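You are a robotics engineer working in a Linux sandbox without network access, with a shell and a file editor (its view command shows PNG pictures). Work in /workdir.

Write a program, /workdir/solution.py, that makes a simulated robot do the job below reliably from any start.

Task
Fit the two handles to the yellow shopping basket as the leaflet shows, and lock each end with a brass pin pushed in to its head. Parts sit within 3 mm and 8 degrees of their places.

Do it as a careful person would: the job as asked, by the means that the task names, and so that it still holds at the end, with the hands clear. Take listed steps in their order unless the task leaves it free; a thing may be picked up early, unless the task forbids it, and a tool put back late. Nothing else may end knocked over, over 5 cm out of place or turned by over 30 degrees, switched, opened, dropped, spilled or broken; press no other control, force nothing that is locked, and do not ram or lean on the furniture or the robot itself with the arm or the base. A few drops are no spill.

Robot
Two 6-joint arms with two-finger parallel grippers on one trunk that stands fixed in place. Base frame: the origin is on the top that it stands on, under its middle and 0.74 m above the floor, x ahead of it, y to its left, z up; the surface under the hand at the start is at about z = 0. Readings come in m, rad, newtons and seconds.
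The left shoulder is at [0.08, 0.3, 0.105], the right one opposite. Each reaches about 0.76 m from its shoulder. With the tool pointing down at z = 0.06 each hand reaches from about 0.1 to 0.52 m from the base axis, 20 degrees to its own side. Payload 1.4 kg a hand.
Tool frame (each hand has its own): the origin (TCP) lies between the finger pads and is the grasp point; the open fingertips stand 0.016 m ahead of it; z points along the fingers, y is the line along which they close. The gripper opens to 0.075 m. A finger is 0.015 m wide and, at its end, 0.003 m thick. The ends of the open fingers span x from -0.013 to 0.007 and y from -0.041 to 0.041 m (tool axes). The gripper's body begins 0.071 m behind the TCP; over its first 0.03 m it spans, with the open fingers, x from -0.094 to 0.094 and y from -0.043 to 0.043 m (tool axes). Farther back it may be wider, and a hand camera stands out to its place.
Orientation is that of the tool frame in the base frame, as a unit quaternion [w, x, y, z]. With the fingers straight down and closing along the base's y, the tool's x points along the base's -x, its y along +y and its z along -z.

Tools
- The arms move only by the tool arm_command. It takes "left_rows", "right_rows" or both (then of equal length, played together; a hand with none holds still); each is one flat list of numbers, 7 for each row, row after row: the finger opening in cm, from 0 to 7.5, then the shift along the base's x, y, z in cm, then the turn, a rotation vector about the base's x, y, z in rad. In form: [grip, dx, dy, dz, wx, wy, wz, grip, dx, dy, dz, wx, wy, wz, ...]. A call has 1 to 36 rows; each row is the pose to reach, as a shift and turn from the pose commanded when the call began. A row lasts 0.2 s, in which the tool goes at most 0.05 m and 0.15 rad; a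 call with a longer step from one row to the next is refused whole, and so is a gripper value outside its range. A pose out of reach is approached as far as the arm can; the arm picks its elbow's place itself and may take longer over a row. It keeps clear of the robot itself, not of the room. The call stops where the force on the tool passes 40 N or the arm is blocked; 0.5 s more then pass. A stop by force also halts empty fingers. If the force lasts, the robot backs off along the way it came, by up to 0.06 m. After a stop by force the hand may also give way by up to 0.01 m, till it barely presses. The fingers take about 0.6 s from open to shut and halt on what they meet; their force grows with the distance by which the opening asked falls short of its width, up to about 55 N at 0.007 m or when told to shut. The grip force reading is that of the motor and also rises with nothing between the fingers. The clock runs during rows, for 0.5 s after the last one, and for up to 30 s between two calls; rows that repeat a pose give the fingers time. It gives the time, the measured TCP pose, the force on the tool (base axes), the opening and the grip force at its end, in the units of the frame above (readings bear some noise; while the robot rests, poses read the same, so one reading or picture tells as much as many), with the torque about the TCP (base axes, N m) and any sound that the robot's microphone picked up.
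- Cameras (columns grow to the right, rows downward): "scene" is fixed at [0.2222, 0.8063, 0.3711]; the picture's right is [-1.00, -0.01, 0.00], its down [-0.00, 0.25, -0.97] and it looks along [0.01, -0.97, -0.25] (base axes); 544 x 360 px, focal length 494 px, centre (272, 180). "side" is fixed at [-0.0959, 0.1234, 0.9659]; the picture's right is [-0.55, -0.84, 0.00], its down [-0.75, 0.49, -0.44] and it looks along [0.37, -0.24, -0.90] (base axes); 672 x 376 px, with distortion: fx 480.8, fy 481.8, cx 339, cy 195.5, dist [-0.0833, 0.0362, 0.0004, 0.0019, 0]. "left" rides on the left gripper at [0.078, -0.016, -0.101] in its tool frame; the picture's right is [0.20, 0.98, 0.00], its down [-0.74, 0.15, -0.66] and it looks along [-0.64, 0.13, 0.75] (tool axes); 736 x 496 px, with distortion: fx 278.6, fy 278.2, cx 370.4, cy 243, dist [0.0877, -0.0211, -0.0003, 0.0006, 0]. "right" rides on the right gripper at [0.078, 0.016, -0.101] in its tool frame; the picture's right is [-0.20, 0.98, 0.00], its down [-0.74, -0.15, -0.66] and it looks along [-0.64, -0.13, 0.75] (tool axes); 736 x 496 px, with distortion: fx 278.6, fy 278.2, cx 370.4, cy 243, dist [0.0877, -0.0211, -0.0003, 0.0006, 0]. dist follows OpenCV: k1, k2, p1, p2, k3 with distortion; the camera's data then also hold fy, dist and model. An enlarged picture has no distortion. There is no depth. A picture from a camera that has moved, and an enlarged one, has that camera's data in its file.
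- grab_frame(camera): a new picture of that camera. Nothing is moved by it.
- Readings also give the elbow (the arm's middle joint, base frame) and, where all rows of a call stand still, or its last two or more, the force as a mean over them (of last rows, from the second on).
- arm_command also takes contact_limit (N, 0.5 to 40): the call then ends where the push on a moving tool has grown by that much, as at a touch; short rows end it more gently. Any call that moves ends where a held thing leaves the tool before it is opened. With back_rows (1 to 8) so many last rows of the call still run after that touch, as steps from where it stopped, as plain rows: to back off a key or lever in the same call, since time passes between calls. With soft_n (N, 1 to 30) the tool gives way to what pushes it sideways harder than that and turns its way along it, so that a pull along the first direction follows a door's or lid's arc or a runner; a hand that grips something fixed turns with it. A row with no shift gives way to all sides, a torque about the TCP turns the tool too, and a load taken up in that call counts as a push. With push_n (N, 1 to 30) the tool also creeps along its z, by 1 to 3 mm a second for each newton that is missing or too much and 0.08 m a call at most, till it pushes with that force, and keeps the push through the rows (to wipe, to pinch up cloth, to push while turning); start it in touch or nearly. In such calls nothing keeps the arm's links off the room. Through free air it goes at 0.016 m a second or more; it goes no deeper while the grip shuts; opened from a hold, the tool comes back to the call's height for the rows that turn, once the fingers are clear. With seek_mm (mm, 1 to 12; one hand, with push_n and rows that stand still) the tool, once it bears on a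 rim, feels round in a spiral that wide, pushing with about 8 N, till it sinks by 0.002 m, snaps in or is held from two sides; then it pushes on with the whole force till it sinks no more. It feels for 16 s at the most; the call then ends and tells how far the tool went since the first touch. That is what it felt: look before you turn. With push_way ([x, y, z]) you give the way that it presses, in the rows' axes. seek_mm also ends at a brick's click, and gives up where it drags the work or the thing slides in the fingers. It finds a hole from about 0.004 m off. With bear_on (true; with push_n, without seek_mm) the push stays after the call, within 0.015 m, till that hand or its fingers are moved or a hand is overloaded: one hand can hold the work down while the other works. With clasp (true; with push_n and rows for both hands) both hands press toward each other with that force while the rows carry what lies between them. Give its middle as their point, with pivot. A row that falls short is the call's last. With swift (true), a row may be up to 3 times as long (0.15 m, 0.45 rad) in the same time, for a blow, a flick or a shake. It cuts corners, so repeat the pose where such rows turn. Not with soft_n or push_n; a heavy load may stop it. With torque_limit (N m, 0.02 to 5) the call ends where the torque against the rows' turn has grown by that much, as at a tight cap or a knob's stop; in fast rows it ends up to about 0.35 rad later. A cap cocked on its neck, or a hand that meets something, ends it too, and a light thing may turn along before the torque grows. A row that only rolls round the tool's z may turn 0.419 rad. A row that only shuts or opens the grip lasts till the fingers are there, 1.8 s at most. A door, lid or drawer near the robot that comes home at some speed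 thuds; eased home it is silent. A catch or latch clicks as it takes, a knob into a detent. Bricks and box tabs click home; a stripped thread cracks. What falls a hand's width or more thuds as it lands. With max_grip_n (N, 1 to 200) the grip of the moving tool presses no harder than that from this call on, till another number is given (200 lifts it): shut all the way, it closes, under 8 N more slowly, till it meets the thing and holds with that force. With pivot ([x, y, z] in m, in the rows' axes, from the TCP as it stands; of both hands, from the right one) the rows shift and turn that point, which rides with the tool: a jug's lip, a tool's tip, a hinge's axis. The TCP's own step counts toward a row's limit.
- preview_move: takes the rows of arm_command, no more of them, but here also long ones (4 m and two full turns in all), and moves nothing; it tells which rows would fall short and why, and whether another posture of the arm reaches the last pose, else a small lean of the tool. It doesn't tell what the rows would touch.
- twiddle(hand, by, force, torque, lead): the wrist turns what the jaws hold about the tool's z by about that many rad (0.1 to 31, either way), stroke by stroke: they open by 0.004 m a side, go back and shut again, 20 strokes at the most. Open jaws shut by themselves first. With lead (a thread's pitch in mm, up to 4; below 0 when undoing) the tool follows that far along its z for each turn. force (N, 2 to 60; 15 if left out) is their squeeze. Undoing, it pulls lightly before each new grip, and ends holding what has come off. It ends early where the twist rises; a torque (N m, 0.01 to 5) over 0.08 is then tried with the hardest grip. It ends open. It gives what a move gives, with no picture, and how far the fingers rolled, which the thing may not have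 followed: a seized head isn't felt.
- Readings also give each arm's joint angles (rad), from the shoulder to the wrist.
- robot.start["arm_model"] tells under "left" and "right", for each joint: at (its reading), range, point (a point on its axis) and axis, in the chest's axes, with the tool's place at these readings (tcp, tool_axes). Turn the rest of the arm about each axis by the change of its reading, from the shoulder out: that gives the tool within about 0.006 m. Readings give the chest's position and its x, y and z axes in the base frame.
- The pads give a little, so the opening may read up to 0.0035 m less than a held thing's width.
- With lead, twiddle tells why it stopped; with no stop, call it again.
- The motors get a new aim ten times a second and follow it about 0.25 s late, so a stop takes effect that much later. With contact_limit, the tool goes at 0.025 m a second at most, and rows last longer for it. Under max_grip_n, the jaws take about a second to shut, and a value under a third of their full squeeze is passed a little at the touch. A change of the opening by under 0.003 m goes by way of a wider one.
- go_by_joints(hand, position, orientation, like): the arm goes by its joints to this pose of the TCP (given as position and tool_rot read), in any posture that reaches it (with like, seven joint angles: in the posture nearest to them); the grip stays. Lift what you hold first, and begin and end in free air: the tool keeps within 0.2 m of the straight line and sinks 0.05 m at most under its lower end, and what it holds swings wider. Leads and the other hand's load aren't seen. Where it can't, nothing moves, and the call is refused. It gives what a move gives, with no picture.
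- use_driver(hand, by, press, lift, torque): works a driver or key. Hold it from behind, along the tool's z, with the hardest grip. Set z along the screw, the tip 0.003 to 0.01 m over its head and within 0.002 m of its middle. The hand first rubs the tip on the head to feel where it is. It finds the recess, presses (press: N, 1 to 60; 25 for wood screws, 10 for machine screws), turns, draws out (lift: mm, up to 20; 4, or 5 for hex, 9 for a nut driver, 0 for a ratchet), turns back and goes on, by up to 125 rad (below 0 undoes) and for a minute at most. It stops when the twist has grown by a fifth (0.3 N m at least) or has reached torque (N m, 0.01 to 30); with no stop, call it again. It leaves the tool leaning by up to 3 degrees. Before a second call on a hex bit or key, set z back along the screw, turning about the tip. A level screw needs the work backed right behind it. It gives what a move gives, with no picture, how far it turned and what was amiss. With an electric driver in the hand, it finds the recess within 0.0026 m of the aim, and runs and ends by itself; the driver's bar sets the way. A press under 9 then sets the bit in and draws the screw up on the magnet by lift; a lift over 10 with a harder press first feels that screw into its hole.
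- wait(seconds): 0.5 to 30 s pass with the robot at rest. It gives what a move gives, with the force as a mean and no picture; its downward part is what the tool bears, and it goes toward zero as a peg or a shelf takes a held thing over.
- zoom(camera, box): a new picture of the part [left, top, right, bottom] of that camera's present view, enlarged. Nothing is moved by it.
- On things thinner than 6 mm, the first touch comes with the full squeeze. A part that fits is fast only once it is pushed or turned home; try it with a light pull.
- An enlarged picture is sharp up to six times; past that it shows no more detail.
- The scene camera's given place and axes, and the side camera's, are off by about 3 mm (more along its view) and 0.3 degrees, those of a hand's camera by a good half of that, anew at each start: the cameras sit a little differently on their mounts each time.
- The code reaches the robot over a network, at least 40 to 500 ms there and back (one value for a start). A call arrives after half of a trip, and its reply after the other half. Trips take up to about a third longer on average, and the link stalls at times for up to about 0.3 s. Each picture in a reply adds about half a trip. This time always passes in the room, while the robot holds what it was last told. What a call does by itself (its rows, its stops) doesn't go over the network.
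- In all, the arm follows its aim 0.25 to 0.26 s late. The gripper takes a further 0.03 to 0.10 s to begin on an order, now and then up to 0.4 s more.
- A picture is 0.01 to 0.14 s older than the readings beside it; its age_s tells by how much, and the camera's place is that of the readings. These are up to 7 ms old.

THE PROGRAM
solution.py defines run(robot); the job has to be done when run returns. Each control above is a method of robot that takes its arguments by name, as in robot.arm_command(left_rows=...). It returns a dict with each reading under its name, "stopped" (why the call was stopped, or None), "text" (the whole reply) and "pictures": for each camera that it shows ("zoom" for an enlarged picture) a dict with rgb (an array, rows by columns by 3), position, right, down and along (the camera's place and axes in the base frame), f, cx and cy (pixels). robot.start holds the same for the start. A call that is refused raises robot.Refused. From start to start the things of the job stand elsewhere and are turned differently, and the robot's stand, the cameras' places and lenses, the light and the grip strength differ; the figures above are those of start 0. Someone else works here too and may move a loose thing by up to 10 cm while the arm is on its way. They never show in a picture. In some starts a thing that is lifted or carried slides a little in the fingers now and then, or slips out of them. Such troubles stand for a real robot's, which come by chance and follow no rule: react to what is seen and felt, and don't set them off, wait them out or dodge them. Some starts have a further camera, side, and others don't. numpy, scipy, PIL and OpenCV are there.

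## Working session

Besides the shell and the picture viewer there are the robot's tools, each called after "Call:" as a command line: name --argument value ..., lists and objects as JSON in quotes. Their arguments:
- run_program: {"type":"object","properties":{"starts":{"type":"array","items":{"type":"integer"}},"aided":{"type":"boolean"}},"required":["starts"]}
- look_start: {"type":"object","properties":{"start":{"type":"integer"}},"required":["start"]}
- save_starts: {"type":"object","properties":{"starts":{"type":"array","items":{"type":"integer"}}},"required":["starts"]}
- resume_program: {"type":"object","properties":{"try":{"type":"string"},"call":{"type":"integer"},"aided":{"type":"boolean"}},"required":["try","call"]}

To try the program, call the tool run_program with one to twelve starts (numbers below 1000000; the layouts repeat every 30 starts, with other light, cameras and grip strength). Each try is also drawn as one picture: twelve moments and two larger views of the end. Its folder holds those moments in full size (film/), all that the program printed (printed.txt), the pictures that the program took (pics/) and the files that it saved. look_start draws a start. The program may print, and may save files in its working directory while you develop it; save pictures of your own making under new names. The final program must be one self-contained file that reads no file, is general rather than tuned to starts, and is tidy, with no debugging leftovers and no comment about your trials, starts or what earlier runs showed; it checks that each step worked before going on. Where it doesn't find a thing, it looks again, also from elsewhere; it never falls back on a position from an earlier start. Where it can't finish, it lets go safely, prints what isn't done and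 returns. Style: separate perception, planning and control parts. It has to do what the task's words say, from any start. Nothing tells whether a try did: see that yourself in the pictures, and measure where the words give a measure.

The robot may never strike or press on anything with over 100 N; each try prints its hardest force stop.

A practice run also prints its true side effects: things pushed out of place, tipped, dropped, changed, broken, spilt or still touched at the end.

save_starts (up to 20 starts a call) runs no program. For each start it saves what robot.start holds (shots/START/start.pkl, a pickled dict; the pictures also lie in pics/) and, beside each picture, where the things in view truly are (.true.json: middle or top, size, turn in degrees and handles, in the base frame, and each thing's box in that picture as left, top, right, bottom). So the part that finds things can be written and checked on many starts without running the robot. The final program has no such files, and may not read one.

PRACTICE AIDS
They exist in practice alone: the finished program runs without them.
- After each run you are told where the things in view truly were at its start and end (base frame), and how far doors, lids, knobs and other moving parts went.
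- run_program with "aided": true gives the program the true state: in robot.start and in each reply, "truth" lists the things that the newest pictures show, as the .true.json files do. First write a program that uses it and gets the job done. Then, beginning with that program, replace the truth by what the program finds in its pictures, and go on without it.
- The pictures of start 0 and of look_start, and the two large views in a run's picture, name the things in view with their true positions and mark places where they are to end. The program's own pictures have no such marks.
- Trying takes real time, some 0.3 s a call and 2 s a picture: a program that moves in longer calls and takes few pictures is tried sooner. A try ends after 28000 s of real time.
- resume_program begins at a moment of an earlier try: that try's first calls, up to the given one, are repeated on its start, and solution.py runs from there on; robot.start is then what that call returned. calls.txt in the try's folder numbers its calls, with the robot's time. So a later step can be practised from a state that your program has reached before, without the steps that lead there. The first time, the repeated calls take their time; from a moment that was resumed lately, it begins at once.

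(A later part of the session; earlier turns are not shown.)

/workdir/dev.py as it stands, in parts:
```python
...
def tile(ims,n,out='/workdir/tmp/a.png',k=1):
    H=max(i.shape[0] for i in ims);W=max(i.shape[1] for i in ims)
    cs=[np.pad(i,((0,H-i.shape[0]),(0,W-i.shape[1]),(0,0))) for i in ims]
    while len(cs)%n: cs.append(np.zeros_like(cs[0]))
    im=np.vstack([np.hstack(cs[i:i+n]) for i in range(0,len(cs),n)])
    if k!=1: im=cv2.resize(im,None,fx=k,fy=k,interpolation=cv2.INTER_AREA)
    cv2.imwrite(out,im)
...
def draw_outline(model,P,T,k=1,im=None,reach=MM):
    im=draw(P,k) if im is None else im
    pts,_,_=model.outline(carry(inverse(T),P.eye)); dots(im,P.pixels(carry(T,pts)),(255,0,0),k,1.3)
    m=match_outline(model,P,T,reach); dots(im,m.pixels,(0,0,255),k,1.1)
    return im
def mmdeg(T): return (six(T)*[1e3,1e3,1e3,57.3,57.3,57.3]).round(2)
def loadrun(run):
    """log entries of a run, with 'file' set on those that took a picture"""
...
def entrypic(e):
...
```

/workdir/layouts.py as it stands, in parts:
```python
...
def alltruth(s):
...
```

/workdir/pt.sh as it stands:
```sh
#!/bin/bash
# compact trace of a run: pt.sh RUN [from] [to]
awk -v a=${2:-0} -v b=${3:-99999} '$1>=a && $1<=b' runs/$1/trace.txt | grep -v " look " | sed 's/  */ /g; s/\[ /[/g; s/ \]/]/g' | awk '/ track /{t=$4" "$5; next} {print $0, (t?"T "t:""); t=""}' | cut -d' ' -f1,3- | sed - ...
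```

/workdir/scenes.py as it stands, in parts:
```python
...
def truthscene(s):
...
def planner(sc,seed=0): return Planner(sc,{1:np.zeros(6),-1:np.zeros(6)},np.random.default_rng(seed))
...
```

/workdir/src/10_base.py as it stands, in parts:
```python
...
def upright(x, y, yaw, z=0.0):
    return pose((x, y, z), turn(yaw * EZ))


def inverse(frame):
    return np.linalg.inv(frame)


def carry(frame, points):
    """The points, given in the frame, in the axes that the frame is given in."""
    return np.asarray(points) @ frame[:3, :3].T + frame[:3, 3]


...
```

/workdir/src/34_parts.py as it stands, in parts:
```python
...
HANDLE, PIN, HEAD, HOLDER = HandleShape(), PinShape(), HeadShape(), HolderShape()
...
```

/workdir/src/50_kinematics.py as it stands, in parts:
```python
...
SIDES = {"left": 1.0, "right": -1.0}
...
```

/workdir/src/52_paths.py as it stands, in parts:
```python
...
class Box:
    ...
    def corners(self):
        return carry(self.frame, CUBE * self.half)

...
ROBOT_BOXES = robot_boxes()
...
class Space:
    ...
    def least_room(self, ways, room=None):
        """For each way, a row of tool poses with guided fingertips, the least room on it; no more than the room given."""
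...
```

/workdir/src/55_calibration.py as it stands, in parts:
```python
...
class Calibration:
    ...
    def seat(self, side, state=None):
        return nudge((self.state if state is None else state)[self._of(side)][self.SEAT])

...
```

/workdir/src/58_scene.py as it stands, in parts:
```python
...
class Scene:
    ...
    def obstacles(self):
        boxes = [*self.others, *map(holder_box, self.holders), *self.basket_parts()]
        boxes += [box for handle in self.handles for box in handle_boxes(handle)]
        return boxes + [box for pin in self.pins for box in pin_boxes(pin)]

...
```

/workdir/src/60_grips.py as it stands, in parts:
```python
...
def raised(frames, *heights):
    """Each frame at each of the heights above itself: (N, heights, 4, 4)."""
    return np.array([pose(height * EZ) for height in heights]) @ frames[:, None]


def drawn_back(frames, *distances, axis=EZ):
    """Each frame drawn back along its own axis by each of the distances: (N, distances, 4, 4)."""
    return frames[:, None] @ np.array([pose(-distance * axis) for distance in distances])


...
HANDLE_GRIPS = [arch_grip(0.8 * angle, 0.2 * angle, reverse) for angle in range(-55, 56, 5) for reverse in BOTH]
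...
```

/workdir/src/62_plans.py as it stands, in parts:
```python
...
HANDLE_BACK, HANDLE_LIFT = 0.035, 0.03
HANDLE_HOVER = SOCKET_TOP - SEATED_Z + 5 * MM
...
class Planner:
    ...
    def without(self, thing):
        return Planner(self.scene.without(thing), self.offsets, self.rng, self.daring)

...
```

```bash
cd /workdir && W=150 ./pt.sh 025_start10 160 700 | grep -v "advance\|line up\|no basket" | cut -c1-150; cat runs/025_start10/printed.txt | tail -30 | cut -c1-250
```

```text
161 handle 0.99 102 [0.6 -1. -1. -0.1 -0.1 0.1] 
161 seated -0.0008 [((0, 80, 133), 0), ((0, -81, 133), 0)] 
161 STEP insert_pin 1.0 room 0.0196 [-7.1 0. 11.3 179. -0. 18.8] penalty 0.0006 
165 pin 0.99 101 [354.5 290.1 5.7 0. -0. 104.2] 
168 pin 0.00 0 [0. 0. 0. 0. 0. 0.] 
176 down rise -0.0 lag 5.3 [-0.1 0. 0.] [-0.6 -0.7 3.3] 
177 gap 0.0 of 0.0108 
178 TROUBLE the fingers did not get a proper hold 
183 pin 0.85 87 [327.9 239.4 2.8 0.2 -0.2 95.3] 
184 pin 0.21 26 [257.6 331.1 5.6 -0. 0.2 12.9] 
185 pin 0.24 29 [256.2 381. 5.3 -0. 0. 11.3] 
190 pin 0.23 23 [255.9 333.7 5.5 -0. 0. 149.] 
191 pin 0.18 18 [256.2 381.1 5.2 0.1 -0.1 39.7] 
194 pin 0.92 94 [72.9 73.2 6.7 -0. -0. -76.8] 
202 pin 0.51 52 [313.6 -323.5 5. 0. -0.1 10.4] 
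206 pin 0.99 103 [308.1 -318.5 5.2 -0. 0.1 10.4] 
211 pin 1.00 102 [222.3 -177.4 5.9 -0.5 -0. -178.7] 
220 STEP insert_pin -1.0 room 0.0162 [-3.8 2.3 12.8 170. -0. 0.] penalty 0.0021 
223 pin 0.99 103 [220.2 -175.6 8. -0.3 -0. -178.6] 
226 pin 1.00 102 [220.4 -175.1 8.8 -0.3 -0. -178.5] 
232 down rise -1.0 lag 4.1 [0.2 0.2 0.1] [0. -1.1 5.2] 
233 gap 0.0096 of 0.0108 
238 held 1.00 55 [-0.4 -1.2 -0.5 0. 1.5 -0.] 
277 head 0.98 50 [-0.2 0.1 -0.6 0. -3.2 -1.1] eye [-0.0028 -0.0915 0.1674] [((50, -88, 89), 92)] 
277 STEP slide_basket 1.0 room -1.0 [105. 5.6 95.9 116.4 116.4 -20.5] penalty 0.0008 
283 gap 0.0035 of 0.0035 
287 slid [-0.2 3.4 0. 0. 0. -0.5] 
287 STEP insert_pin 1.0 room 0.0092 [-0.1 -0. 11.4 -178.9 0. 20.4] penalty 0.0007 
290 pin 1.00 102 [326.2 239.5 5.8 -0.1 0.1 95.4] 
295 pin 1.00 105 [325.9 240. 6.1 -0.1 0. 95.4] 
303 down rise -1.8 lag 5.6 [0.8 0.3 0.1] [0.8 0.6 3.9] 
304 gap 0.0094 of 0.0108 
308 held 1.00 38 [-0.7 0.1 0. 0. 0.4 -0.1] 
333 head 0.98 50 [-3.6 0.4 -0.8 0. -5. -0.9] eye [0.001 0.0603 0.1939] [((-50, -91, 88), 98), ((50, -88, 89), 93)] 
333 TROUBLE no way to go on was found 
337 pin 0.35 36 [256.7 333.2 6. 0. -0.1 29.9] 
338 pin 0.31 30 [254.9 383.4 5.3 0. -0. 38.2] 
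342 pin 0.14 14 [256.1 389.6 5.3 0. -0. 125.1] 
343 pin 0.20 21 [257.8 336.6 5.8 -0. 0. 123.6] 
346 pin 0.99 103 [71.4 73.5 5.6 -0. -0. -76.7] 
352 pin 0.00 0 [0. 0. 0. 0. 0. 0.] 
361 pin 1.00 102 [313.1 -324.5 8.2 0. -0.1 9.5] 
377 head 1.00 51 [-3.5 0.4 -1.3 0. -6.9 -0.6] eye [0.0022 0.0848 0.1751] [((-50, -91, 88), 98), ((50, -88, 89), 93)] 
377 TROUBLE no way to go on was found 
383 pin 0.15 18 [259.2 342.6 5.4 -0. 0. 168.7] 
384 pin 0.25 27 [256. 393.2 5.2 -0.1 -0. -143.7] 
387 pin 0.92 96 [69.8 71.3 4. 0.1 0.1 -77.2] 
390 pin 0.21 21 [251.2 336. 5.5 0. -0.1 4.1] 
391 pin 0.28 29 [254.9 383.4 6.1 -0.1 0. 163.8] 
403 pin 0.87 87 [311.6 -322.3 7.4 0.1 -0.1 9.9] 
420 head 0.98 50 [-3.6 0.3 -0.9 0. -5.5 -0.6] eye [0.0017 0.0228 0.1907] [((-50, -91, 88), 98), ((50, -88, 89), 93)] 
420 TROUBLE no way to go on was found 
Trouble: the fingers did not get a proper hold. 178
Trouble: no way to go on was found. 333
Trouble: no way to go on was found. 377
Trouble: no way to go on was found. 420
Not done: 0 of 2 handles and 3 of 4 pins.
real 1095 s cpu 137 calls 421 sim 726.0
```

View /workdir/runs/025_start10/film.png

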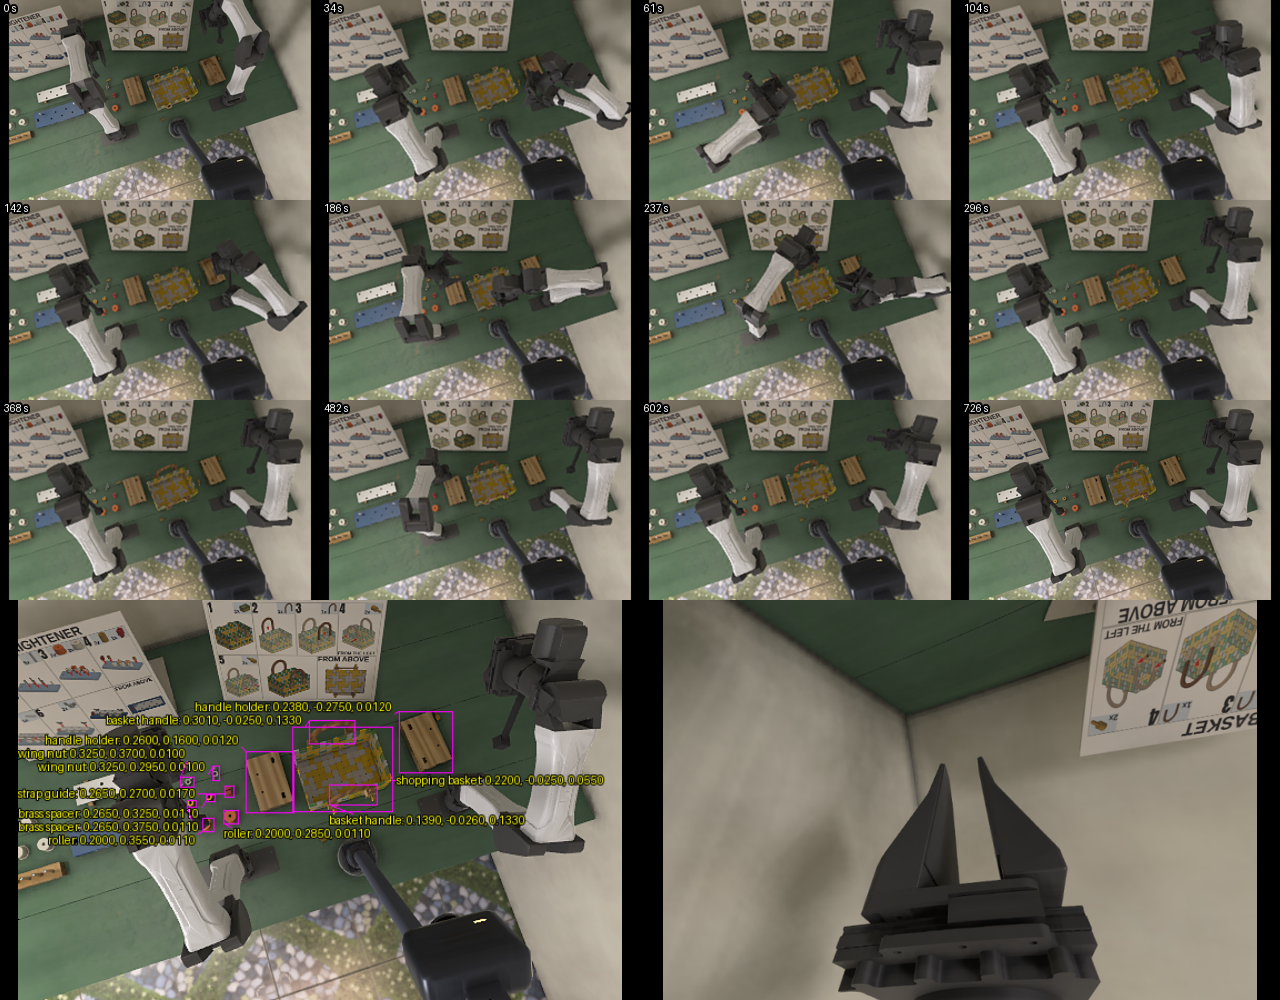

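```bash
cd /workdir && W=150 ./pt.sh 025_start17 355 700 | grep -v "advance\|line up\|no basket\|pin 0\.[0-3]" | cut -c1-150; echo; W=190 ./pt.sh 025_start11 60 180 | grep -v "no basket\|pin 0\.[0-3]"
```

```text
362 head 0.99 67 [-0.8 -0. -0.6 -0. -2. 0.] eye [-0.0128 -0.0537 0.1463] [((-49, 90, 89), 93), ((49, -89, 89), 93), ((-51, -88, 89), 93)] 
362 STEP shift_pin 1.0 room -1.0 [7.6 -5.4 14.7 -148.9 -10.9 61.7] penalty 0.0177 
365 pin 0.99 96 [367.4 -77.3 8.8 -0.3 0.2 146.5] 
370 pin 0.96 86 [369.7 -77.7 7.5 -0.3 0.2 147.4] 
377 down rise 0.9 lag 4.5 [-2.3 1.3 -0.1] [-0.2 -0.2 2.9] 
381 down rise 4.0 lag 5.2 [-7.1 2.9 0.7] [0.5 0.1 -0.5] 
388 down rise 2.2 lag 4.9 [3. -0.9 -0.1] [1.8 -2.1 0.3] 
389 gap 0.0 of 0.0108 
390 TROUBLE the fingers did not get a proper hold 
412 pin 1.00 100 [372.8 -78.2 6. -0.5 0.1 148.8] 
433 STEP shift_pin 1.0 room -1.0 [7.6 -5.4 14.7 -148.9 -10.9 61.7] penalty 0.0177 
436 pin 1.00 95 [371.4 -79.8 9.2 -0.4 0.1 148.3] 
441 pin 0.96 88 [373.4 -81.7 7.7 -0.3 0.1 149.2] 
446 down rise 4.0 lag 4.0 [-7.8 6.1 1.4] [0.1 -0.1 0.6] 
454 down rise 1.5 lag 4.7 [4.5 -3.2 -0.] [0.1 -0.6 0.7] 
461 down rise 1.7 lag 4.9 [-1. 1.7 -0.2] [1.9 1.2 4.1] 
462 gap 0.0 of 0.0108 
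463 TROUBLE the fingers did not get a proper hold 
469 pin 0.40 40 [276.4 365.6 5.6 0.1 -0.1 83.1] 
503 TROUBLE a pin was not found 
540 TROUBLE a pin was not found 

61 STEP seat_handle -1.0 room -1.0 [50. -7.1 63.1 -100.8 100.8 41.8] penalty 0.02 
64 handle 0.93 95 [0.2 -0.3 -0. -0.3 -0.5 0.7] 
70 gap 0.0136 of 0.014 
75 handle 0.68 108 [-1.6 1.5 3.4 -7.7 0. 0.] 
75 guide [-1.3 2.4 52.7 -1.3 2.5 52.7] [1.9 0.2 0.5] [((-39, 165, 65), 0), ((0, -70, 185), 7)] 
79 handle 0.73 106 [-0.5 0.1 -0.2 -0.8 0. 0.] 
79 guide [-0.9 0.1 37. -0.9 -0.1 37.8] [0.4 -0.4 0.9] [((-40, 164, 65), 0), ((0, -81, 170), 4)] 
83 handle 0.74 109 [-0.9 0.7 0.7 0.1 0. 0.] 
83 guide [-1.5 1.5 35.9 -1.6 0.6 37.2] [-0.3 0.2 2.3] [((-40, 161, 65), 0), ((1, -84, 169), 6)] 
86 handle 0.68 100 [-0.4 0.4 -0.4 -0.3 0. 0.] 
86 guide [-3.8 -2.5 39.4 -3.8 -3.4 38.8] [-0.3 0.4 -2.1] [((-40, 161, 65), 0), ((0, -87, 172), 6)] 
93 handle 0.73 107 [0.9 -0.5 0. 0.3 0. 0.] 
93 guide [1.5 -0.5 38.4 1.5 -0.7 38.2] [-0.7 0.4 -0.3] [((-40, 161, 65), 0), ((5, -82, 171), 5)] 
97 handle 0.72 104 [-0.1 -0. -0.4 -0. 0. 0.] 
97 guide [-0.4 0.7 37.6 -0.4 0.3 37.6] [1.7 1. 2.3] [((-40, 161, 65), 0), ((2, -82, 170), 5)] 
101 handle 0.74 109 [-0.2 0.5 0.4 0. 0. 0.] 
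101 guide [-0.5 1.7 35.6 -0.5 1. 37.1] [-0.5 1.6 3.4] [((-38, 159, 65), 0), ((0, -84, 169), 6)] 
104 handle 0.66 105 [0.9 -0.5 -0.1 -0.2 0. 0.] 
104 guide [-3.2 -3.6 39.6 -3.2 -4.5 39.2] [-0.1 -0.2 -1.2] [((-38, 159, 65), 0), ((-1, -88, 172), 5)] 
111 handle 0.73 107 [0.5 -0. 0. -0. 0. 0.] 
111 guide [-0.5 -0.3 37.9 -0.5 -0.3 38.1] [1. -0.8 1.5] [((-38, 159, 65), 0), ((1, -83, 171), 5)] 
115 handle 0.73 108 [0.3 0.3 0.2 0.3 0. 0.] 
115 guide [-0.1 1.9 34.9 -0.2 0. 37.] [0.8 -1. 3.3] [((-37, 157, 65), 0), ((0, -83, 169), 6)] 
118 handle 0.71 108 [-0. -0.4 -0.2 -0. 0. 0.] 
118 guide [-3.5 -2.9 39.2 -3.5 -4.9 39.2] [0. -2.1 -2.3] [((-36, 157, 65), 0), ((-1, -86, 172), 5)] 
123 handle 0.73 107 [-1.4 0.9 -0.4 0. 0. 0.] 
123 guide [-1.1 0.8 38. -1.1 0.6 37.4] [-1.1 0.8 -2.1] [((-36, 157, 65), 0), ((2, -81, 170), 5)] 
130 handle 0.73 107 [0.8 -0.1 0.6 -0.2 0. 0.] 
130 guide [0.3 0.4 38.9 0.3 0.2 39.1] [-0.5 -1.1 0.6] [((-36, 157, 65), 0), ((3, -82, 172), 5)] 
134 handle 0.75 110 [1. -0.2 0.2 0.2 0. 0.] 
134 guide [0.2 0.9 34.7 0.2 -1.1 36.6] [0.7 -0.7 1.9] [((-32, 153, 65), 0), ((0, -84, 168), 5)] 
135 TROUBLE a handle does not go into its sockets 
146 [call arm_command None {'right hand out of reach, approached as far as the arm can': 'row 4 (row 4: joint 6 at its end (1 is at the shoulder); short by 0.009 m and 0.0 rad)'}] 
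151 pin 1.00 100 [457.3 137.7 5.9 -0.1 0. 135.5] 
155 pin 0.93 106 [129.2 209.7 6.5 -0.2 -0.3 -29.8] 
170 pin 0.99 101 [347.6 -204.6 8.4 0. 0. -28.3] 
174 pin 0.96 100 [341.5 -333.2 7.2 -0.4 -0. -148.2] 
```

View /workdir/runs/025_start17/film.png

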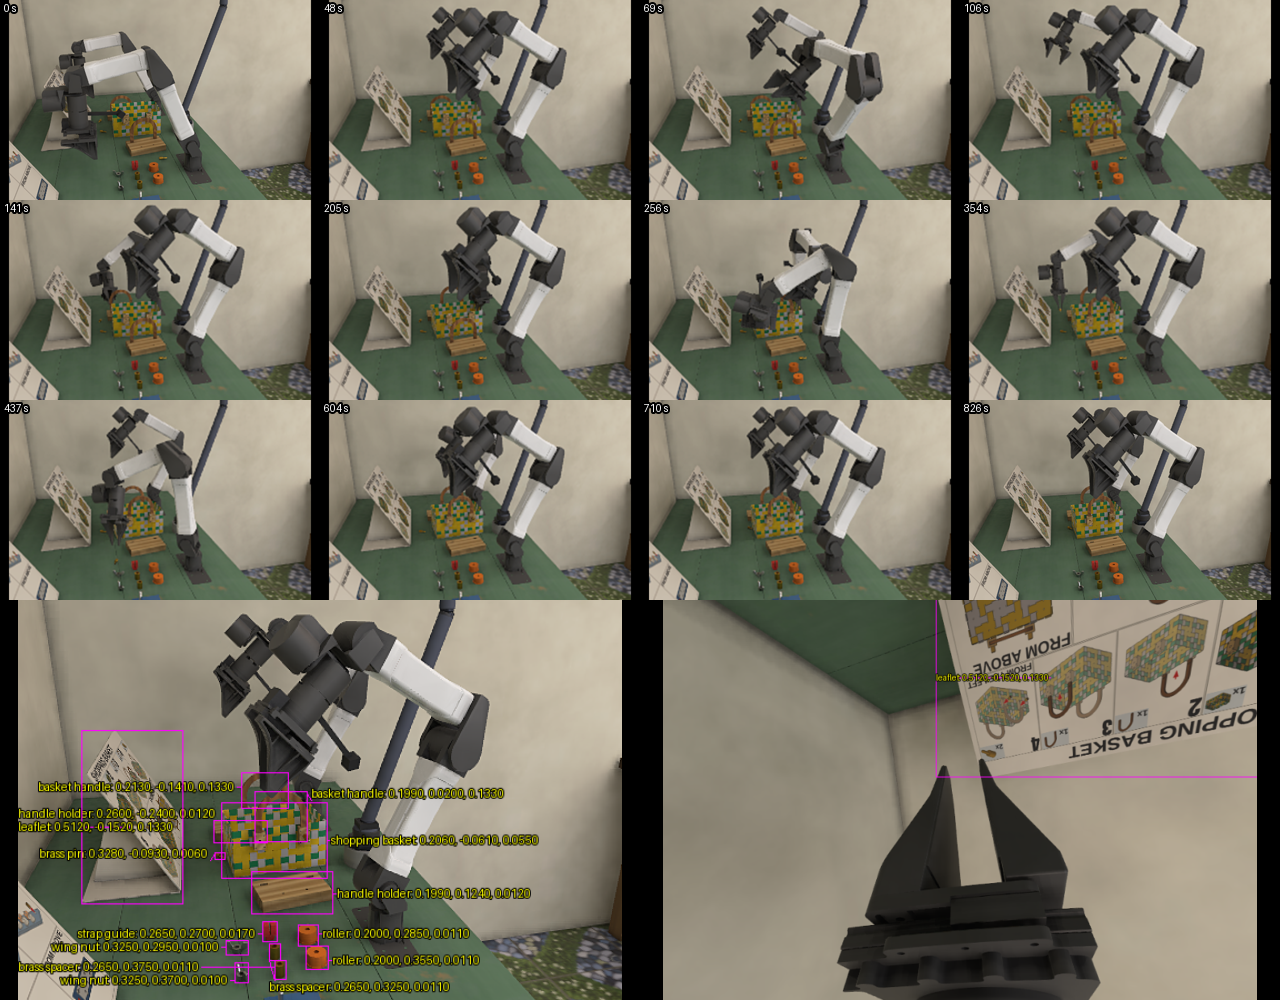

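```bash
cd /workdir && cat > tmp/lg.py <<'EOF'
from dev import *
ims=[]
for run,ns in (('025_start11',(75,97,101)),('025_start19',(171,175))):
    L=loadrun('runs/'+run)
    for n in ns:
        k=[i for i,e in enumerate(L) if e['n']<=n and e['name']=='zoom'][-1]
        e=L[k]; x=L[k+1]['extra']; h=list(x['held'])[0]; H=x[h][0]@x['held'][h]
        P=entrypic(e); P.camera=x[P.h if hasattr(P,'h') and P.h in SIDES else e['kw']['camera']][0]@x[e['kw']['camera']][1]
        ims.append(draw_outline(HANDLE,P,H)); print(run,e['n'],carry(inverse(H),P.eye).round(3),mmdeg(inverse(x['basket'])@H))
tile(ims,3,k=.66)
EOF
python tmp/lg.py; W=190 ./pt.sh 025_start19 100 200 | grep -v "no basket\|pin 0\.[0-3]"
```

```text
025_start11 75 [-0.141  0.215  0.15 ] [ -1.29 -78.08 126.2   -7.93   0.01   0.1 ]
025_start11 97 [-0.141  0.233  0.133] [ -0.2  -79.76 111.27   0.14  -0.07  -0.2 ]
025_start11 101 [-0.139  0.236  0.129] [ -0.62 -79.11 110.02   2.02  -0.92  -0.44]
025_start19 165 [-0.15  -0.181  0.238] [  0.52  87.7  114.19   2.37  -0.38   1.09]
025_start19 175 [-0.15  -0.196  0.235] [  0.59  95.08 112.58   0.69  -0.33   0.98]
105 handle 0.65 96 [-0.6 -1.6 1.2 -0.7 -0. 0.] 
105 guide [-0.9 -3.8 42. -0.9 -3.8 41.8] [-1.9 2.9 12.5] [((-2, 77, 177), 4), ((-78, -152, 65), 0)] 
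114 handle 0.67 99 [1.7 -2. 4.1 -0.5 -0. 0.] 
114 guide [-0.6 -4.2 41.5 -0.6 -4.6 40.6] [-0.2 2.5 20.7] [((-2, 77, 177), 3), ((-78, -151, 65), 0)] 
116 ODD right 0.94 262 chi 136.8 [258.2 12.5 3.1 -2.1 -0.6 30.7] 
118 ODD right 0.94 256 chi 76.5 [257.2 13. 2.7 -2. -0.6 30.9] 
119 handle 0.72 106 [-1.4 2.9 -4.3 1.1 -0. 0.] 
119 guide [0. -3.1 41.2 0. -4. 41.1] [0.5 1.6 11.8] [((-3, 77, 177), 4), ((-78, -153, 65), 0)] 
125 ODD right 0.94 255 chi 51.1 [256.3 12.7 -1.3 0.1 0.3 30.9] 
128 handle 0.68 100 [0.1 -0.5 2.1 -0.5 -0. 0.] 
128 guide [-0.8 -2. 41.4 -0.8 -1.8 40.6] [-0.5 1.1 15.2] [((-2, 80, 176), 4), ((-78, -151, 65), 0)] 
135 handle 0.68 101 [-0.4 -0.8 2.4 -0.3 -0. 0.] 
135 guide [-0.1 -1.8 41.2 -0.1 -1.9 40.9] [-0.8 2.8 18.3] [((-3, 78, 177), 4), ((-78, -150, 65), 0)] 
142 handle 0.70 104 [1.4 2. 0.4 0.6 -0. 0.] 
142 guide [1. -1.2 40.2 1. -1.5 39.9] [-1.2 3.5 24.9] [((-3, 76, 177), 4), ((-78, -150, 65), 0)] 
145 [call arm_command None {'left hand out of reach, approached as far as the arm can': "row 1 (row 1: the arm would meet the robot's body; short by 0.004 m and 0.017 rad)"}] 
146 [call arm_command None {'left hand out of reach, approached as far as the arm can': "row 1 (row 1: the arm would meet the robot's body; short by 0.004 m and 0.017 rad)"}] 
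147 [call arm_command None {'left hand out of reach, approached as far as the arm can': "row 1 (row 1: the arm would meet the robot's body; short by 0.004 m and 0.017 rad)"}] 
148 ODD right 0.94 253 chi 70.8 [258. 12.1 -0.3 0.2 0. 31.2] 
151 handle 0.66 98 [2.2 3.9 -0.2 1.7 -0. 0.] 
151 guide [2.3 -0.1 39.3 2.3 -0.5 39.2] [-0.2 2.7 24.1] [((-2, 74, 177), 4), ((-78, -149, 65), 0)] 
157 [call arm_command None {'left hand out of reach, approached as far as the arm can': "row 1 (row 1: the arm would meet the robot's body; short by 0.004 m and 0.017 rad)"}] 
159 handle 0.71 106 [0.6 -0.4 0.7 0.7 -0. 0.] 
159 guide [1.4 -1.7 39.8 1.4 -0.1 40.] [0.5 1.2 22.7] [((-1, 76, 177), 3), ((-80, -147, 65), 0)] 
161 ODD right 0.94 266 chi 371.2 [257.3 12.1 5.1 -3.4 -1.1 31.5] 
163 ODD right 0.93 257 chi 410.3 [257.2 12.2 5.8 -4. -1.3 31.5] 
163 ODD right 0.93 257 chi 259.4 [257.2 12.2 5.8 -4. -1.3 31.5] 
165 handle 0.69 107 [-1.8 1.3 -0.3 0.5 -0. 0.] 
165 guide [1.3 -1.9 40.6 1.2 -0.3 41.1] [-0.7 1.2 18.9] [((-2, 79, 177), 5), ((-80, -151, 65), 0)] 
166 [call arm_command None {'left hand out of reach, approached as far as the arm can': "row 2 (row 2: the arm would meet the robot's body; short by 0.003 m and 0.052 rad)"}] 
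167 [call arm_command None {'left hand out of reach, approached as far as the arm can': "row 2 (row 2: the arm would meet the robot's body; short by 0.005 m and 0.087 rad)"}] 
168 [call arm_command None {'left hand out of reach, approached as far as the arm can': "row 2 (row 2: the arm would meet the robot's body; short by 0.005 m and 0.087 rad)"}] 
169 [call arm_command None {'left hand out of reach, approached as far as the arm can': "row 2 (row 2: the arm would meet the robot's body; short by 0.005 m and 0.087 rad)"}] 
170 [call arm_command None {'left hand out of reach, approached as far as the arm can': "row 2 (row 2: the arm would meet the robot's body; short by 0.005 m and 0.087 rad)"}] 
171 ODD right 0.93 260 chi 2040.7 [257.4 12. 11. -8.5 -2.4 31.5] 
173 ODD right 0.93 260 chi 1890.0 [257.7 11.9 11.4 -8.9 -2.6 31.5] 
173 ODD right 0.93 260 chi 1564.0 [257.7 11.9 11.4 -8.9 -2.6 31.5] 
175 handle 0.62 100 [1.1 -0.7 -0.6 -0.4 -0. 0.] 
175 guide [0.9 -3.1 41.2 0.9 -1.8 41.9] [-0.1 2.8 19.6] [((-2, 82, 175), 4), ((-81, -156, 65), 0)] 
176 [call arm_command None {'left hand out of reach, approached as far as the arm can': "row 1 (row 1: the arm would meet the robot's body; short by 0.002 m and 0.052 rad)"}] 
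176 TROUBLE the left arm was stopped: out of reach 
178 [call arm_command None {'left hand out of reach, approached as far as the arm can': "row 1 (row 1: the arm would meet the robot's body; short by 0.006 m and 0.017 rad)"}] 
179 [call arm_command None {'left hand out of reach, approached as far as the arm can': "row 1 (row 1: the arm would meet the robot's body; short by 0.007 m and 0.017 rad)"}] 
180 [call arm_command None {'left hand out of reach, approached as far as the arm can': "row 1 (row 1: the arm would meet the robot's body; short by 0.005 m and 0.035 rad)"}] 
182 pin 0.92 90 [104.4 -158.3 3.8 -0.1 0.1 49.5] 
194 pin 0.96 108 [384.5 191.2 7. -0.2 0.1 76.8] 
196 pin 0.92 97 [50.2 148.8 6.2 0.2 0.2 -57.3] 
199 ODD left 0.92 177 chi 66611.5 [247.5 308.7 14.3 0.9 -8. 112.8] 
```

View /workdir/tmp/a.png

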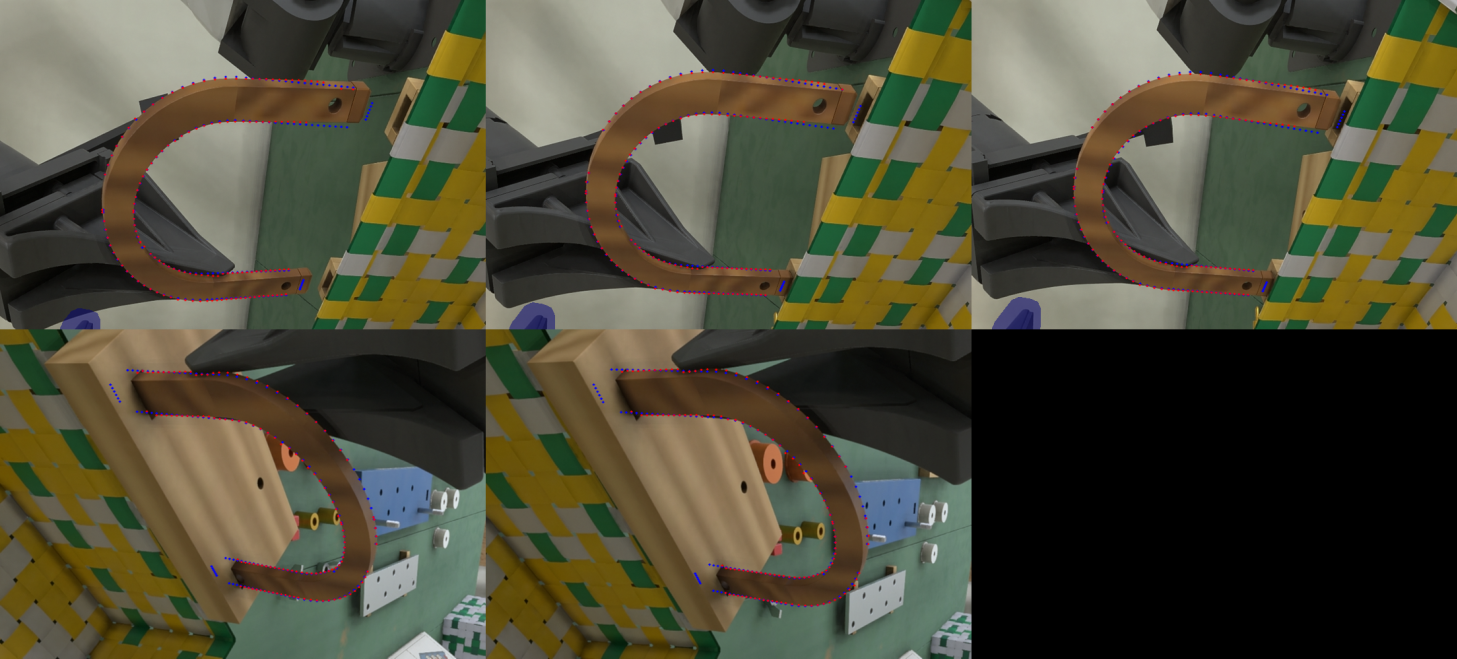

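```bash
cd /workdir && cat scenes.py simplan.py layouts.py | cut -c1-260
```

```text
from layouts import *
import time
def truthscene(s):
    t=alltruth(s); g=lambda n:[x for x in t if x['name']==n]
    F=lambda x,z=0:upright(*x['centre'][:2],wrap(np.radians(x['yaw']+90),np.pi),z)
    sc=Scene(F(g('shopping basket')[0])); sc.handles=[F(x,STORED_Z) for x in g('basket handle')]
    sc.holders=[F(x) for x in g('handle holder')]
    for h in sc.handles:
        if not any(length(h[:2,3]-o[:2,3])<.04 for o in sc.holders): sc.holders.append(h@pose((0,HOLDER_OFFSET*np.sign(h[1,3]-sc.basket[1,3]),-STORED_Z)))
    sc.pins=[upright(*x['centre'][:2],np.radians(x['yaw']+90),.0055)@pose((-.008,0,0)) for x in g('brass pin') if x['tilt']>45]
    l=g('leaflet'); lf=F(l[0])@pose((-.0965,0,0)) if l else pose((.5,0,0))
    sc.others=[wall_box(-.56),*leaflet_boxes(lf)]+[Box(upright(*x['centre'][:2],np.radians(x['yaw']),x['centre'][2]),np.array(x['size'])/2+.004) for x in t if x['name'] not in('shopping basket','basket handle','handle holder','brass pin','leaflet')]
    return sc
def planner(sc,seed=0): return Planner(sc,{1:np.zeros(6),-1:np.zeros(6)},np.random.default_rng(seed))
def loadscene(run,i=0):
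    k=pickle.load(open(run+'/scenes.pkl','rb'))[i]; d=dict(k['scene']); d['others']=[Box(*b) for b in d['others']]
    c=Calibration(); c.state=k['state']; c.covariance=k['cov']
    return Planner(Scene(**d),{s:c.offsets(s) for s in(1,-1)},np.random.default_rng(0))
from scenes import *
def gname(g):
    for i,F in enumerate(LOCKING_GRIPS):
        if g in F: return 'f%d.%d'%(i,F.index(g))
    return 'p%.0f'%(g.penalty*1e3)
def simulate(P):
    o=[]
    for _ in range(20):
        sc=P.scene; so=None
        if len(sc.fitted)<2:
            p=P.next_handle()
            if p: o.append('H%s(%s,%.0f)'%('LR'[p.side<0],gname(p.grip),p.score*1e3)); P=P.without(p.thing).given(fitted=sc.fitted+[face_of(sc.basket,p.goal)]); continue
        else:
            todo=[(f,e) for f in sc.fitted for e in(-1,1) if (f,e) not in sc.pinned]
            if not todo or not sc.pins: break
            todo=[t for t in todo if t[0]==todo[0][0]]
            pl=[P.lock(t) for t in todo]; p=best_of(pl)
            if p: o.append('P%s(%s,%.0f)'%('LR'[p.side<0],gname(p.grip),p.room*1e3)); P=P.without(p.thing).given(pinned=sc.pinned+[todo[[q is p for q in pl].index(True)]]); continue
            p=next(filter(None,map(P.stage,todo)),None)
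            if p: o.append('s%s(%s)'%('LR'[p.side<0],gname(p.grip))); P=P.given(pins=besides(sc.pins,p.thing)+[p.goal]); continue
            so=todo[0]
        p=P.make_room(so)
        if not p: o.append('FAIL'); break
        o.append('B%s%s'%('LR'[p.side<0],(mmdeg(p.goal)-mmdeg(sc.basket))[[0,1,5]].round().astype(int).tolist())); P=P.given(basket=p.goal)
    return o
if __name__=='__main__':
    for s in eval(sys.argv[1]):
        t0=time.time(); print(s,*simulate(planner(truthscene(s))),'%.0fs'%(time.time()-t0),flush=True)
from dev import *
def alltruth(s):
    out=[]
    for f in glob.glob(f'shots/{s}/pics/*.true.json'):
        for x in json.load(open(f))['things']:
            if not any(y['name']==x['name'] and y['centre']==x['centre'] for y in out): out.append(x)
    f=f'runs/019_start{s}/dump.pkl'
    if os.path.exists(f):
        for e in pickle.load(open(f,'rb')):
            for x in e['truth'] or []:
                if not any(y['name']==x['name'] and length(np.array(y['centre'])-x['centre'])<.006 for y in out): out.append(x)
    return out
if __name__=='__main__':
  ims=[]
  for s in range(30):
    t=alltruth(s); k=520
    im=np.full((320,520,3),255,np.uint8)
    px=lambda p:np.c_[260-np.asarray(p)[...,1]*k,300-np.asarray(p)[...,0]*k]
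    def rect(f,hx,hy,col,th=1): cv2.polylines(im,[(px(carry(f,[(hx,hy,0),(hx,-hy,0),(-hx,-hy,0),(-hx,hy,0)]))*16).astype(np.int32)],True,col,th,cv2.LINE_AA,4)
    for y in(-.3,.3): rect(upright(.06,y,0),.04,.04,(0,0,0))
    cv2.circle(im,(260,300),26,(0,0,0))
    for x in t:
        f=upright(*x['centre'][:2],np.radians(x['yaw'])); h=np.array(x['size'])/2
        if x['name']=='shopping basket':
            g=f@upright(0,0,np.pi/2); rect(g,.107,.072,(0,170,220),2)
            for a in(-.05,.05):
                for b in(-.08,.08): rect(g@pose((a,b,0)),.012,.009,(0,0,255))
        elif x['name']=='brass pin': rect(f,.0155 if x['tilt'] else .005,.005,(255,0,0),2)
        elif x['name']=='basket handle': rect(f,h[0],h[1],(0,60,140),2)
        else: rect(f,h[0],h[1],(130,130,130))
    cv2.putText(im,str(s),(5,25),0,.8,(0,0,0),2); cv2.rectangle(im,(0,0),(519,319),(0,0,0))
    ims.append(im)
  tile(ims[:15],3,'tmp/l0.png'); tile(ims[15:],3,'tmp/l1.png')
```

```bash
cd /workdir && cat > tmp/hg.py <<'EOF'
from scenes import *
ims=[]
for s in (11,19,21,29,12,18):
    sc=truthscene(s); P=planner(sc); k=640
    im=np.full((400,640,3),255,np.uint8)
    px=lambda p:np.c_[320-np.asarray(p)[...,1]*k,380-np.asarray(p)[...,0]*k]
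    for b in sc.obstacles()+ROBOT_BOXES:
        cv2.polylines(im,[cv2.convexHull((px(b.corners())*16).astype(np.int32))],True,(90,90,90),1,cv2.LINE_AA,4)
    for x in alltruth(s):
        if x['name']=='brass pin': cv2.circle(im,tuple(px(np.array([x['centre']]))[0].astype(int)),4,(0,0,255),-1)
    cv2.putText(im,str(s),(5,25),0,.8,(0,0,0),2); ims.append(im)
    if s in(12,18): continue
    G=HANDLE_GRIPS[:46]; tools=np.array([g.shut for g in G])
    for h in sc.handles:
        for side in(1,-1):
            space=P.without(h).space(side,.032)
            picks=space.least_room(np.concatenate([drawn_back(h@tools,0,HANDLE_BACK),raised(h@tools,HANDLE_LIFT)],1))
            print(s,mmdeg(h)[[0,1,5]],side,'pick',' '.join('%d'%(p*1e3) if p>0 else '.' for p in picks[::2]),'|',' '.join('%d'%(p*1e3) if p>0 else '.' for p in picks[1::2]))
            if picks.max()>0:
              for face in(-1,1):
                for yaw in(0,np.pi):
                    goal=seat(sc.basket,face)@upright(0,0,yaw)
                    r=space.least_room(np.concatenate([raised(goal@tools,HANDLE_HOVER+.008,0),drawn_back(goal@tools,HANDLE_BACK)],1))
                    if r.max()>0: print('     goal',mmdeg(goal)[[0,1,5]],' '.join('%d'%(p*1e3) if p>0 else '.' for p in r[::2]),'|',' '.join('%d'%(p*1e3) if p>0 else '.' for p in r[1::2]))
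tile(ims,2)
EOF
python tmp/hg.py
```

```text
11 [260. 135.   0.] 1 pick 22 22 22 22 22 22 22 22 22 22 22 15 6 . . . . . . . . . . | 11 11 16 17 17 15 5 . . . . . . . . . . . . . . . .
     goal [ 187.71 -102.35  -26.  ] . 6 17 22 22 6 . . . . . . . . . . . . . . . . . | . 2 2 . . . . . . . . . . . . . . . . . . . .
     goal [ 187.71 -102.35  154.01] . . . . . . . . . . . . . . . . . . . . 2 2 . | . . . . . . . . . . . . . . . . . 6 22 22 17 6 .
     goal [258.29  42.35 -26.  ] 22 22 22 22 22 22 22 13 . . . . . . . . . . . . . . . | . . . . . . . . . . . . . . . . . . . . . . .
     goal [258.29  42.35 154.01] . . . . . . . . . . . . . . . . . . . . . . . | . . . . . . . . . . . . . . . 13 22 22 22 22 22 22 22
11 [260. 135.   0.] -1 pick 22 22 22 20 12 . . . . . . . . . . . . . . . . . . | 11 11 15 17 17 18 14 4 . . . . . . . . . . . . . . .
11 [ 230. -204.    6.] 1 pick . . . . . . . . . . . . . . . . . . . . . . . | . . . . . . . . . . . . . . . . . . . . . . .
11 [ 230. -204.    6.] -1 pick 5 15 22 22 22 22 22 22 22 22 22 14 7 . . . . . . . . . . | . . . . . . . . . . . . . . . . . . . . . . .
19 [260. 185.   0.] 1 pick 22 22 22 22 22 22 22 22 22 22 22 16 7 . . . . . . . . . . | 21 22 22 19 7 . . . . . . . . . . . . . . . . . .
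19 [260. 185.   0.] -1 pick . . . . . . . . . . . . . . . . . . . . . . . | . . . . . . . . . . . . . . . . . . . . . . .
19 [ 260. -165.    0.] 1 pick 9 9 4 . . . . . . . . . . . . . . . . . . . . | . . . . 10 . . . . . . . . . . . . . . . . . .
19 [ 260. -165.    0.] -1 pick 22 22 22 22 22 22 22 22 22 22 22 16 7 . . . . . . . . . . | 22 22 22 22 15 4 . . . . . . . . . . . . . . . . .
     goal [294.03 -63.41  29.  ] 22 22 22 22 22 22 22 17 . . . . . . . . . . . . . . . | . . . . . . . . . . . . . . . . . . . . . . .
     goal [ 294.03  -63.41 -151.01] . . . . . . . . . . . . . . . . . . . . . . . | . . . . . . . . . . . . . . . 17 22 22 22 22 22 22 22
     goal [215.97  77.41  29.  ] 22 22 22 22 22 22 5 . . . . . . . . . . . . . . . . | . . . . . . . . . . . . . . . . . . . . . . .
     goal [ 215.97   77.41 -151.01] . . . . . . . . . . . . . . . . . . . . . . . | . . . . . . . . . . . . . . . . 5 22 22 22 22 22 22
21 [267. 200.   5.] 1 pick 22 22 22 22 22 22 22 22 22 22 22 16 7 . . . . . . . . . . | 22 22 22 22 11 . . . . . . . . . . . . . . . . . .
21 [267. 200.   5.] -1 pick 0 . . . . . . . . . . . . . . . . . . . . . . | . . . . . . . . . . . . . . . . . . . . . . .
     goal [244.53 -60.65  20.  ] 22 22 22 22 22 22 22 10 . . . . . . . . . . . . . . . | . . . . . . . . . . . . . . . . . . . . . . .
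     goal [ 244.53  -60.65 -160.01] . . . . . . . . . . . . . . . . . . . . . . . | . . . . . . . . . . . . . . . 10 22 22 22 22 22 22 22
     goal [189.47  90.65  20.  ] . 5 15 22 14 . . . . . . . . . . . . . . . . . . | . . 15 22 19 15 9 . . . . . . . . . . . . . . . .
     goal [ 189.47   90.65 -160.01] . . . . . . . . . . . . . . . . 9 15 19 22 15 . . | . . . . . . . . . . . . . . . . . . 14 22 15 5 .
21 [ 304. -181.   -3.] 1 pick 13 6 . . . . . . . . . . . . . . . . . . . . . | . . 15 22 19 . . . . . . . . . . . . . . . . . .
21 [ 304. -181.   -3.] -1 pick 22 22 22 22 22 22 22 22 22 22 22 14 3 . . . . . . . . . . | . . . . . . . . . . . . . . . . . . . . . . .
     goal [244.53 -60.65  20.  ] 22 22 22 22 22 22 22 10 . . . . . . . . . . . . . . . | . . . . . . . . . . . . . . . . . . . . . . .
     goal [ 244.53  -60.65 -160.01] . . . . . . . . . . . . . . . . . . . . . . . | . . . . . . . . . . . . . . . 10 22 22 22 22 22 22 22
     goal [189.47  90.65  20.  ] . 5 15 22 14 . . . . . . . . . . . . . . . . . . | . . 15 22 19 15 9 . . . . . . . . . . . . . . . .
     goal [ 189.47   90.65 -160.01] . . . . . . . . . . . . . . . . 9 15 19 22 15 . . | . . . . . . . . . . . . . . . . . . 14 22 15 5 .
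29 [217. 306.  -7.] 1 pick . . . . . . . . 5 12 16 10 4 . . . . . . . . . . | . . . . . . . . . . . . . . . . . . . . . . .
     goal [289.81  57.55   2.  ] 22 22 22 22 22 16 7 . . . . . . . . . . . . . . . . | 22 22 22 22 22 20 14 6 . . . . . . . . . . . . . . .
     goal [ 289.81   57.55 -178.01] . . . . . . . . . . . . . . . 6 14 20 22 22 22 22 22 | . . . . . . . . . . . . . . . . 7 16 22 22 22 22 22
     goal [284.19 218.45   2.  ] 22 22 22 22 22 22 21 11 . . . . . . . . . . . . . . . | 5 . . . . . . . . . . . . . . . . . . . . . .
     goal [ 284.19  218.45 -178.01] . . . . . . . . . . . . . . . . . . . . . . 5 | . . . . . . . . . . . . . . . 11 21 22 22 22 22 22 22
29 [217. 306.  -7.] -1 pick . . . . . . . . . . . . . . . . . . . . . . . | . . . . . . . . . . . . . . . . . . . . . . .
29 [210. -65.   0.] 1 pick 22 22 22 22 22 22 22 18 12 6 . . . . . . . . . . . . . | . 12 20 22 22 22 22 22 21 15 9 . . . . . . . . . . . .
     goal [289.81  57.55   2.  ] 22 22 22 22 22 16 7 . . . . . . . . . . . . . . . . | 22 22 22 22 22 20 14 6 . . . . . . . . . . . . . . .
     goal [ 289.81   57.55 -178.01] . . . . . . . . . . . . . . . 6 14 20 22 22 22 22 22 | . . . . . . . . . . . . . . . . 7 16 22 22 22 22 22
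     goal [284.19 218.45   2.  ] 22 22 22 22 22 22 21 11 . . . . . . . . . . . . . . . | 5 . . . . . . . . . . . . . . . . . . . . . .
     goal [ 284.19  218.45 -178.01] . . . . . . . . . . . . . . . . . . . . . . 5 | . . . . . . . . . . . . . . . 11 21 22 22 22 22 22 22
29 [210. -65.   0.] -1 pick . 8 13 22 22 22 22 22 22 22 21 15 7 . . . . . . . . . . | . . . 9 22 22 22 22 22 22 18 9 . . . . . . . . . . .
     goal [289.81  57.55   2.  ] 22 22 22 14 . . . . . . . . . . . . . . . . . . . | 22 22 22 22 22 11 . . . . . . . . . . . . . . . . .
     goal [ 289.81   57.55 -178.01] . . . . . . . . . . . . . . . . . 11 22 22 22 22 22 | . . . . . . . . . . . . . . . . . . . 14 22 22 22
```

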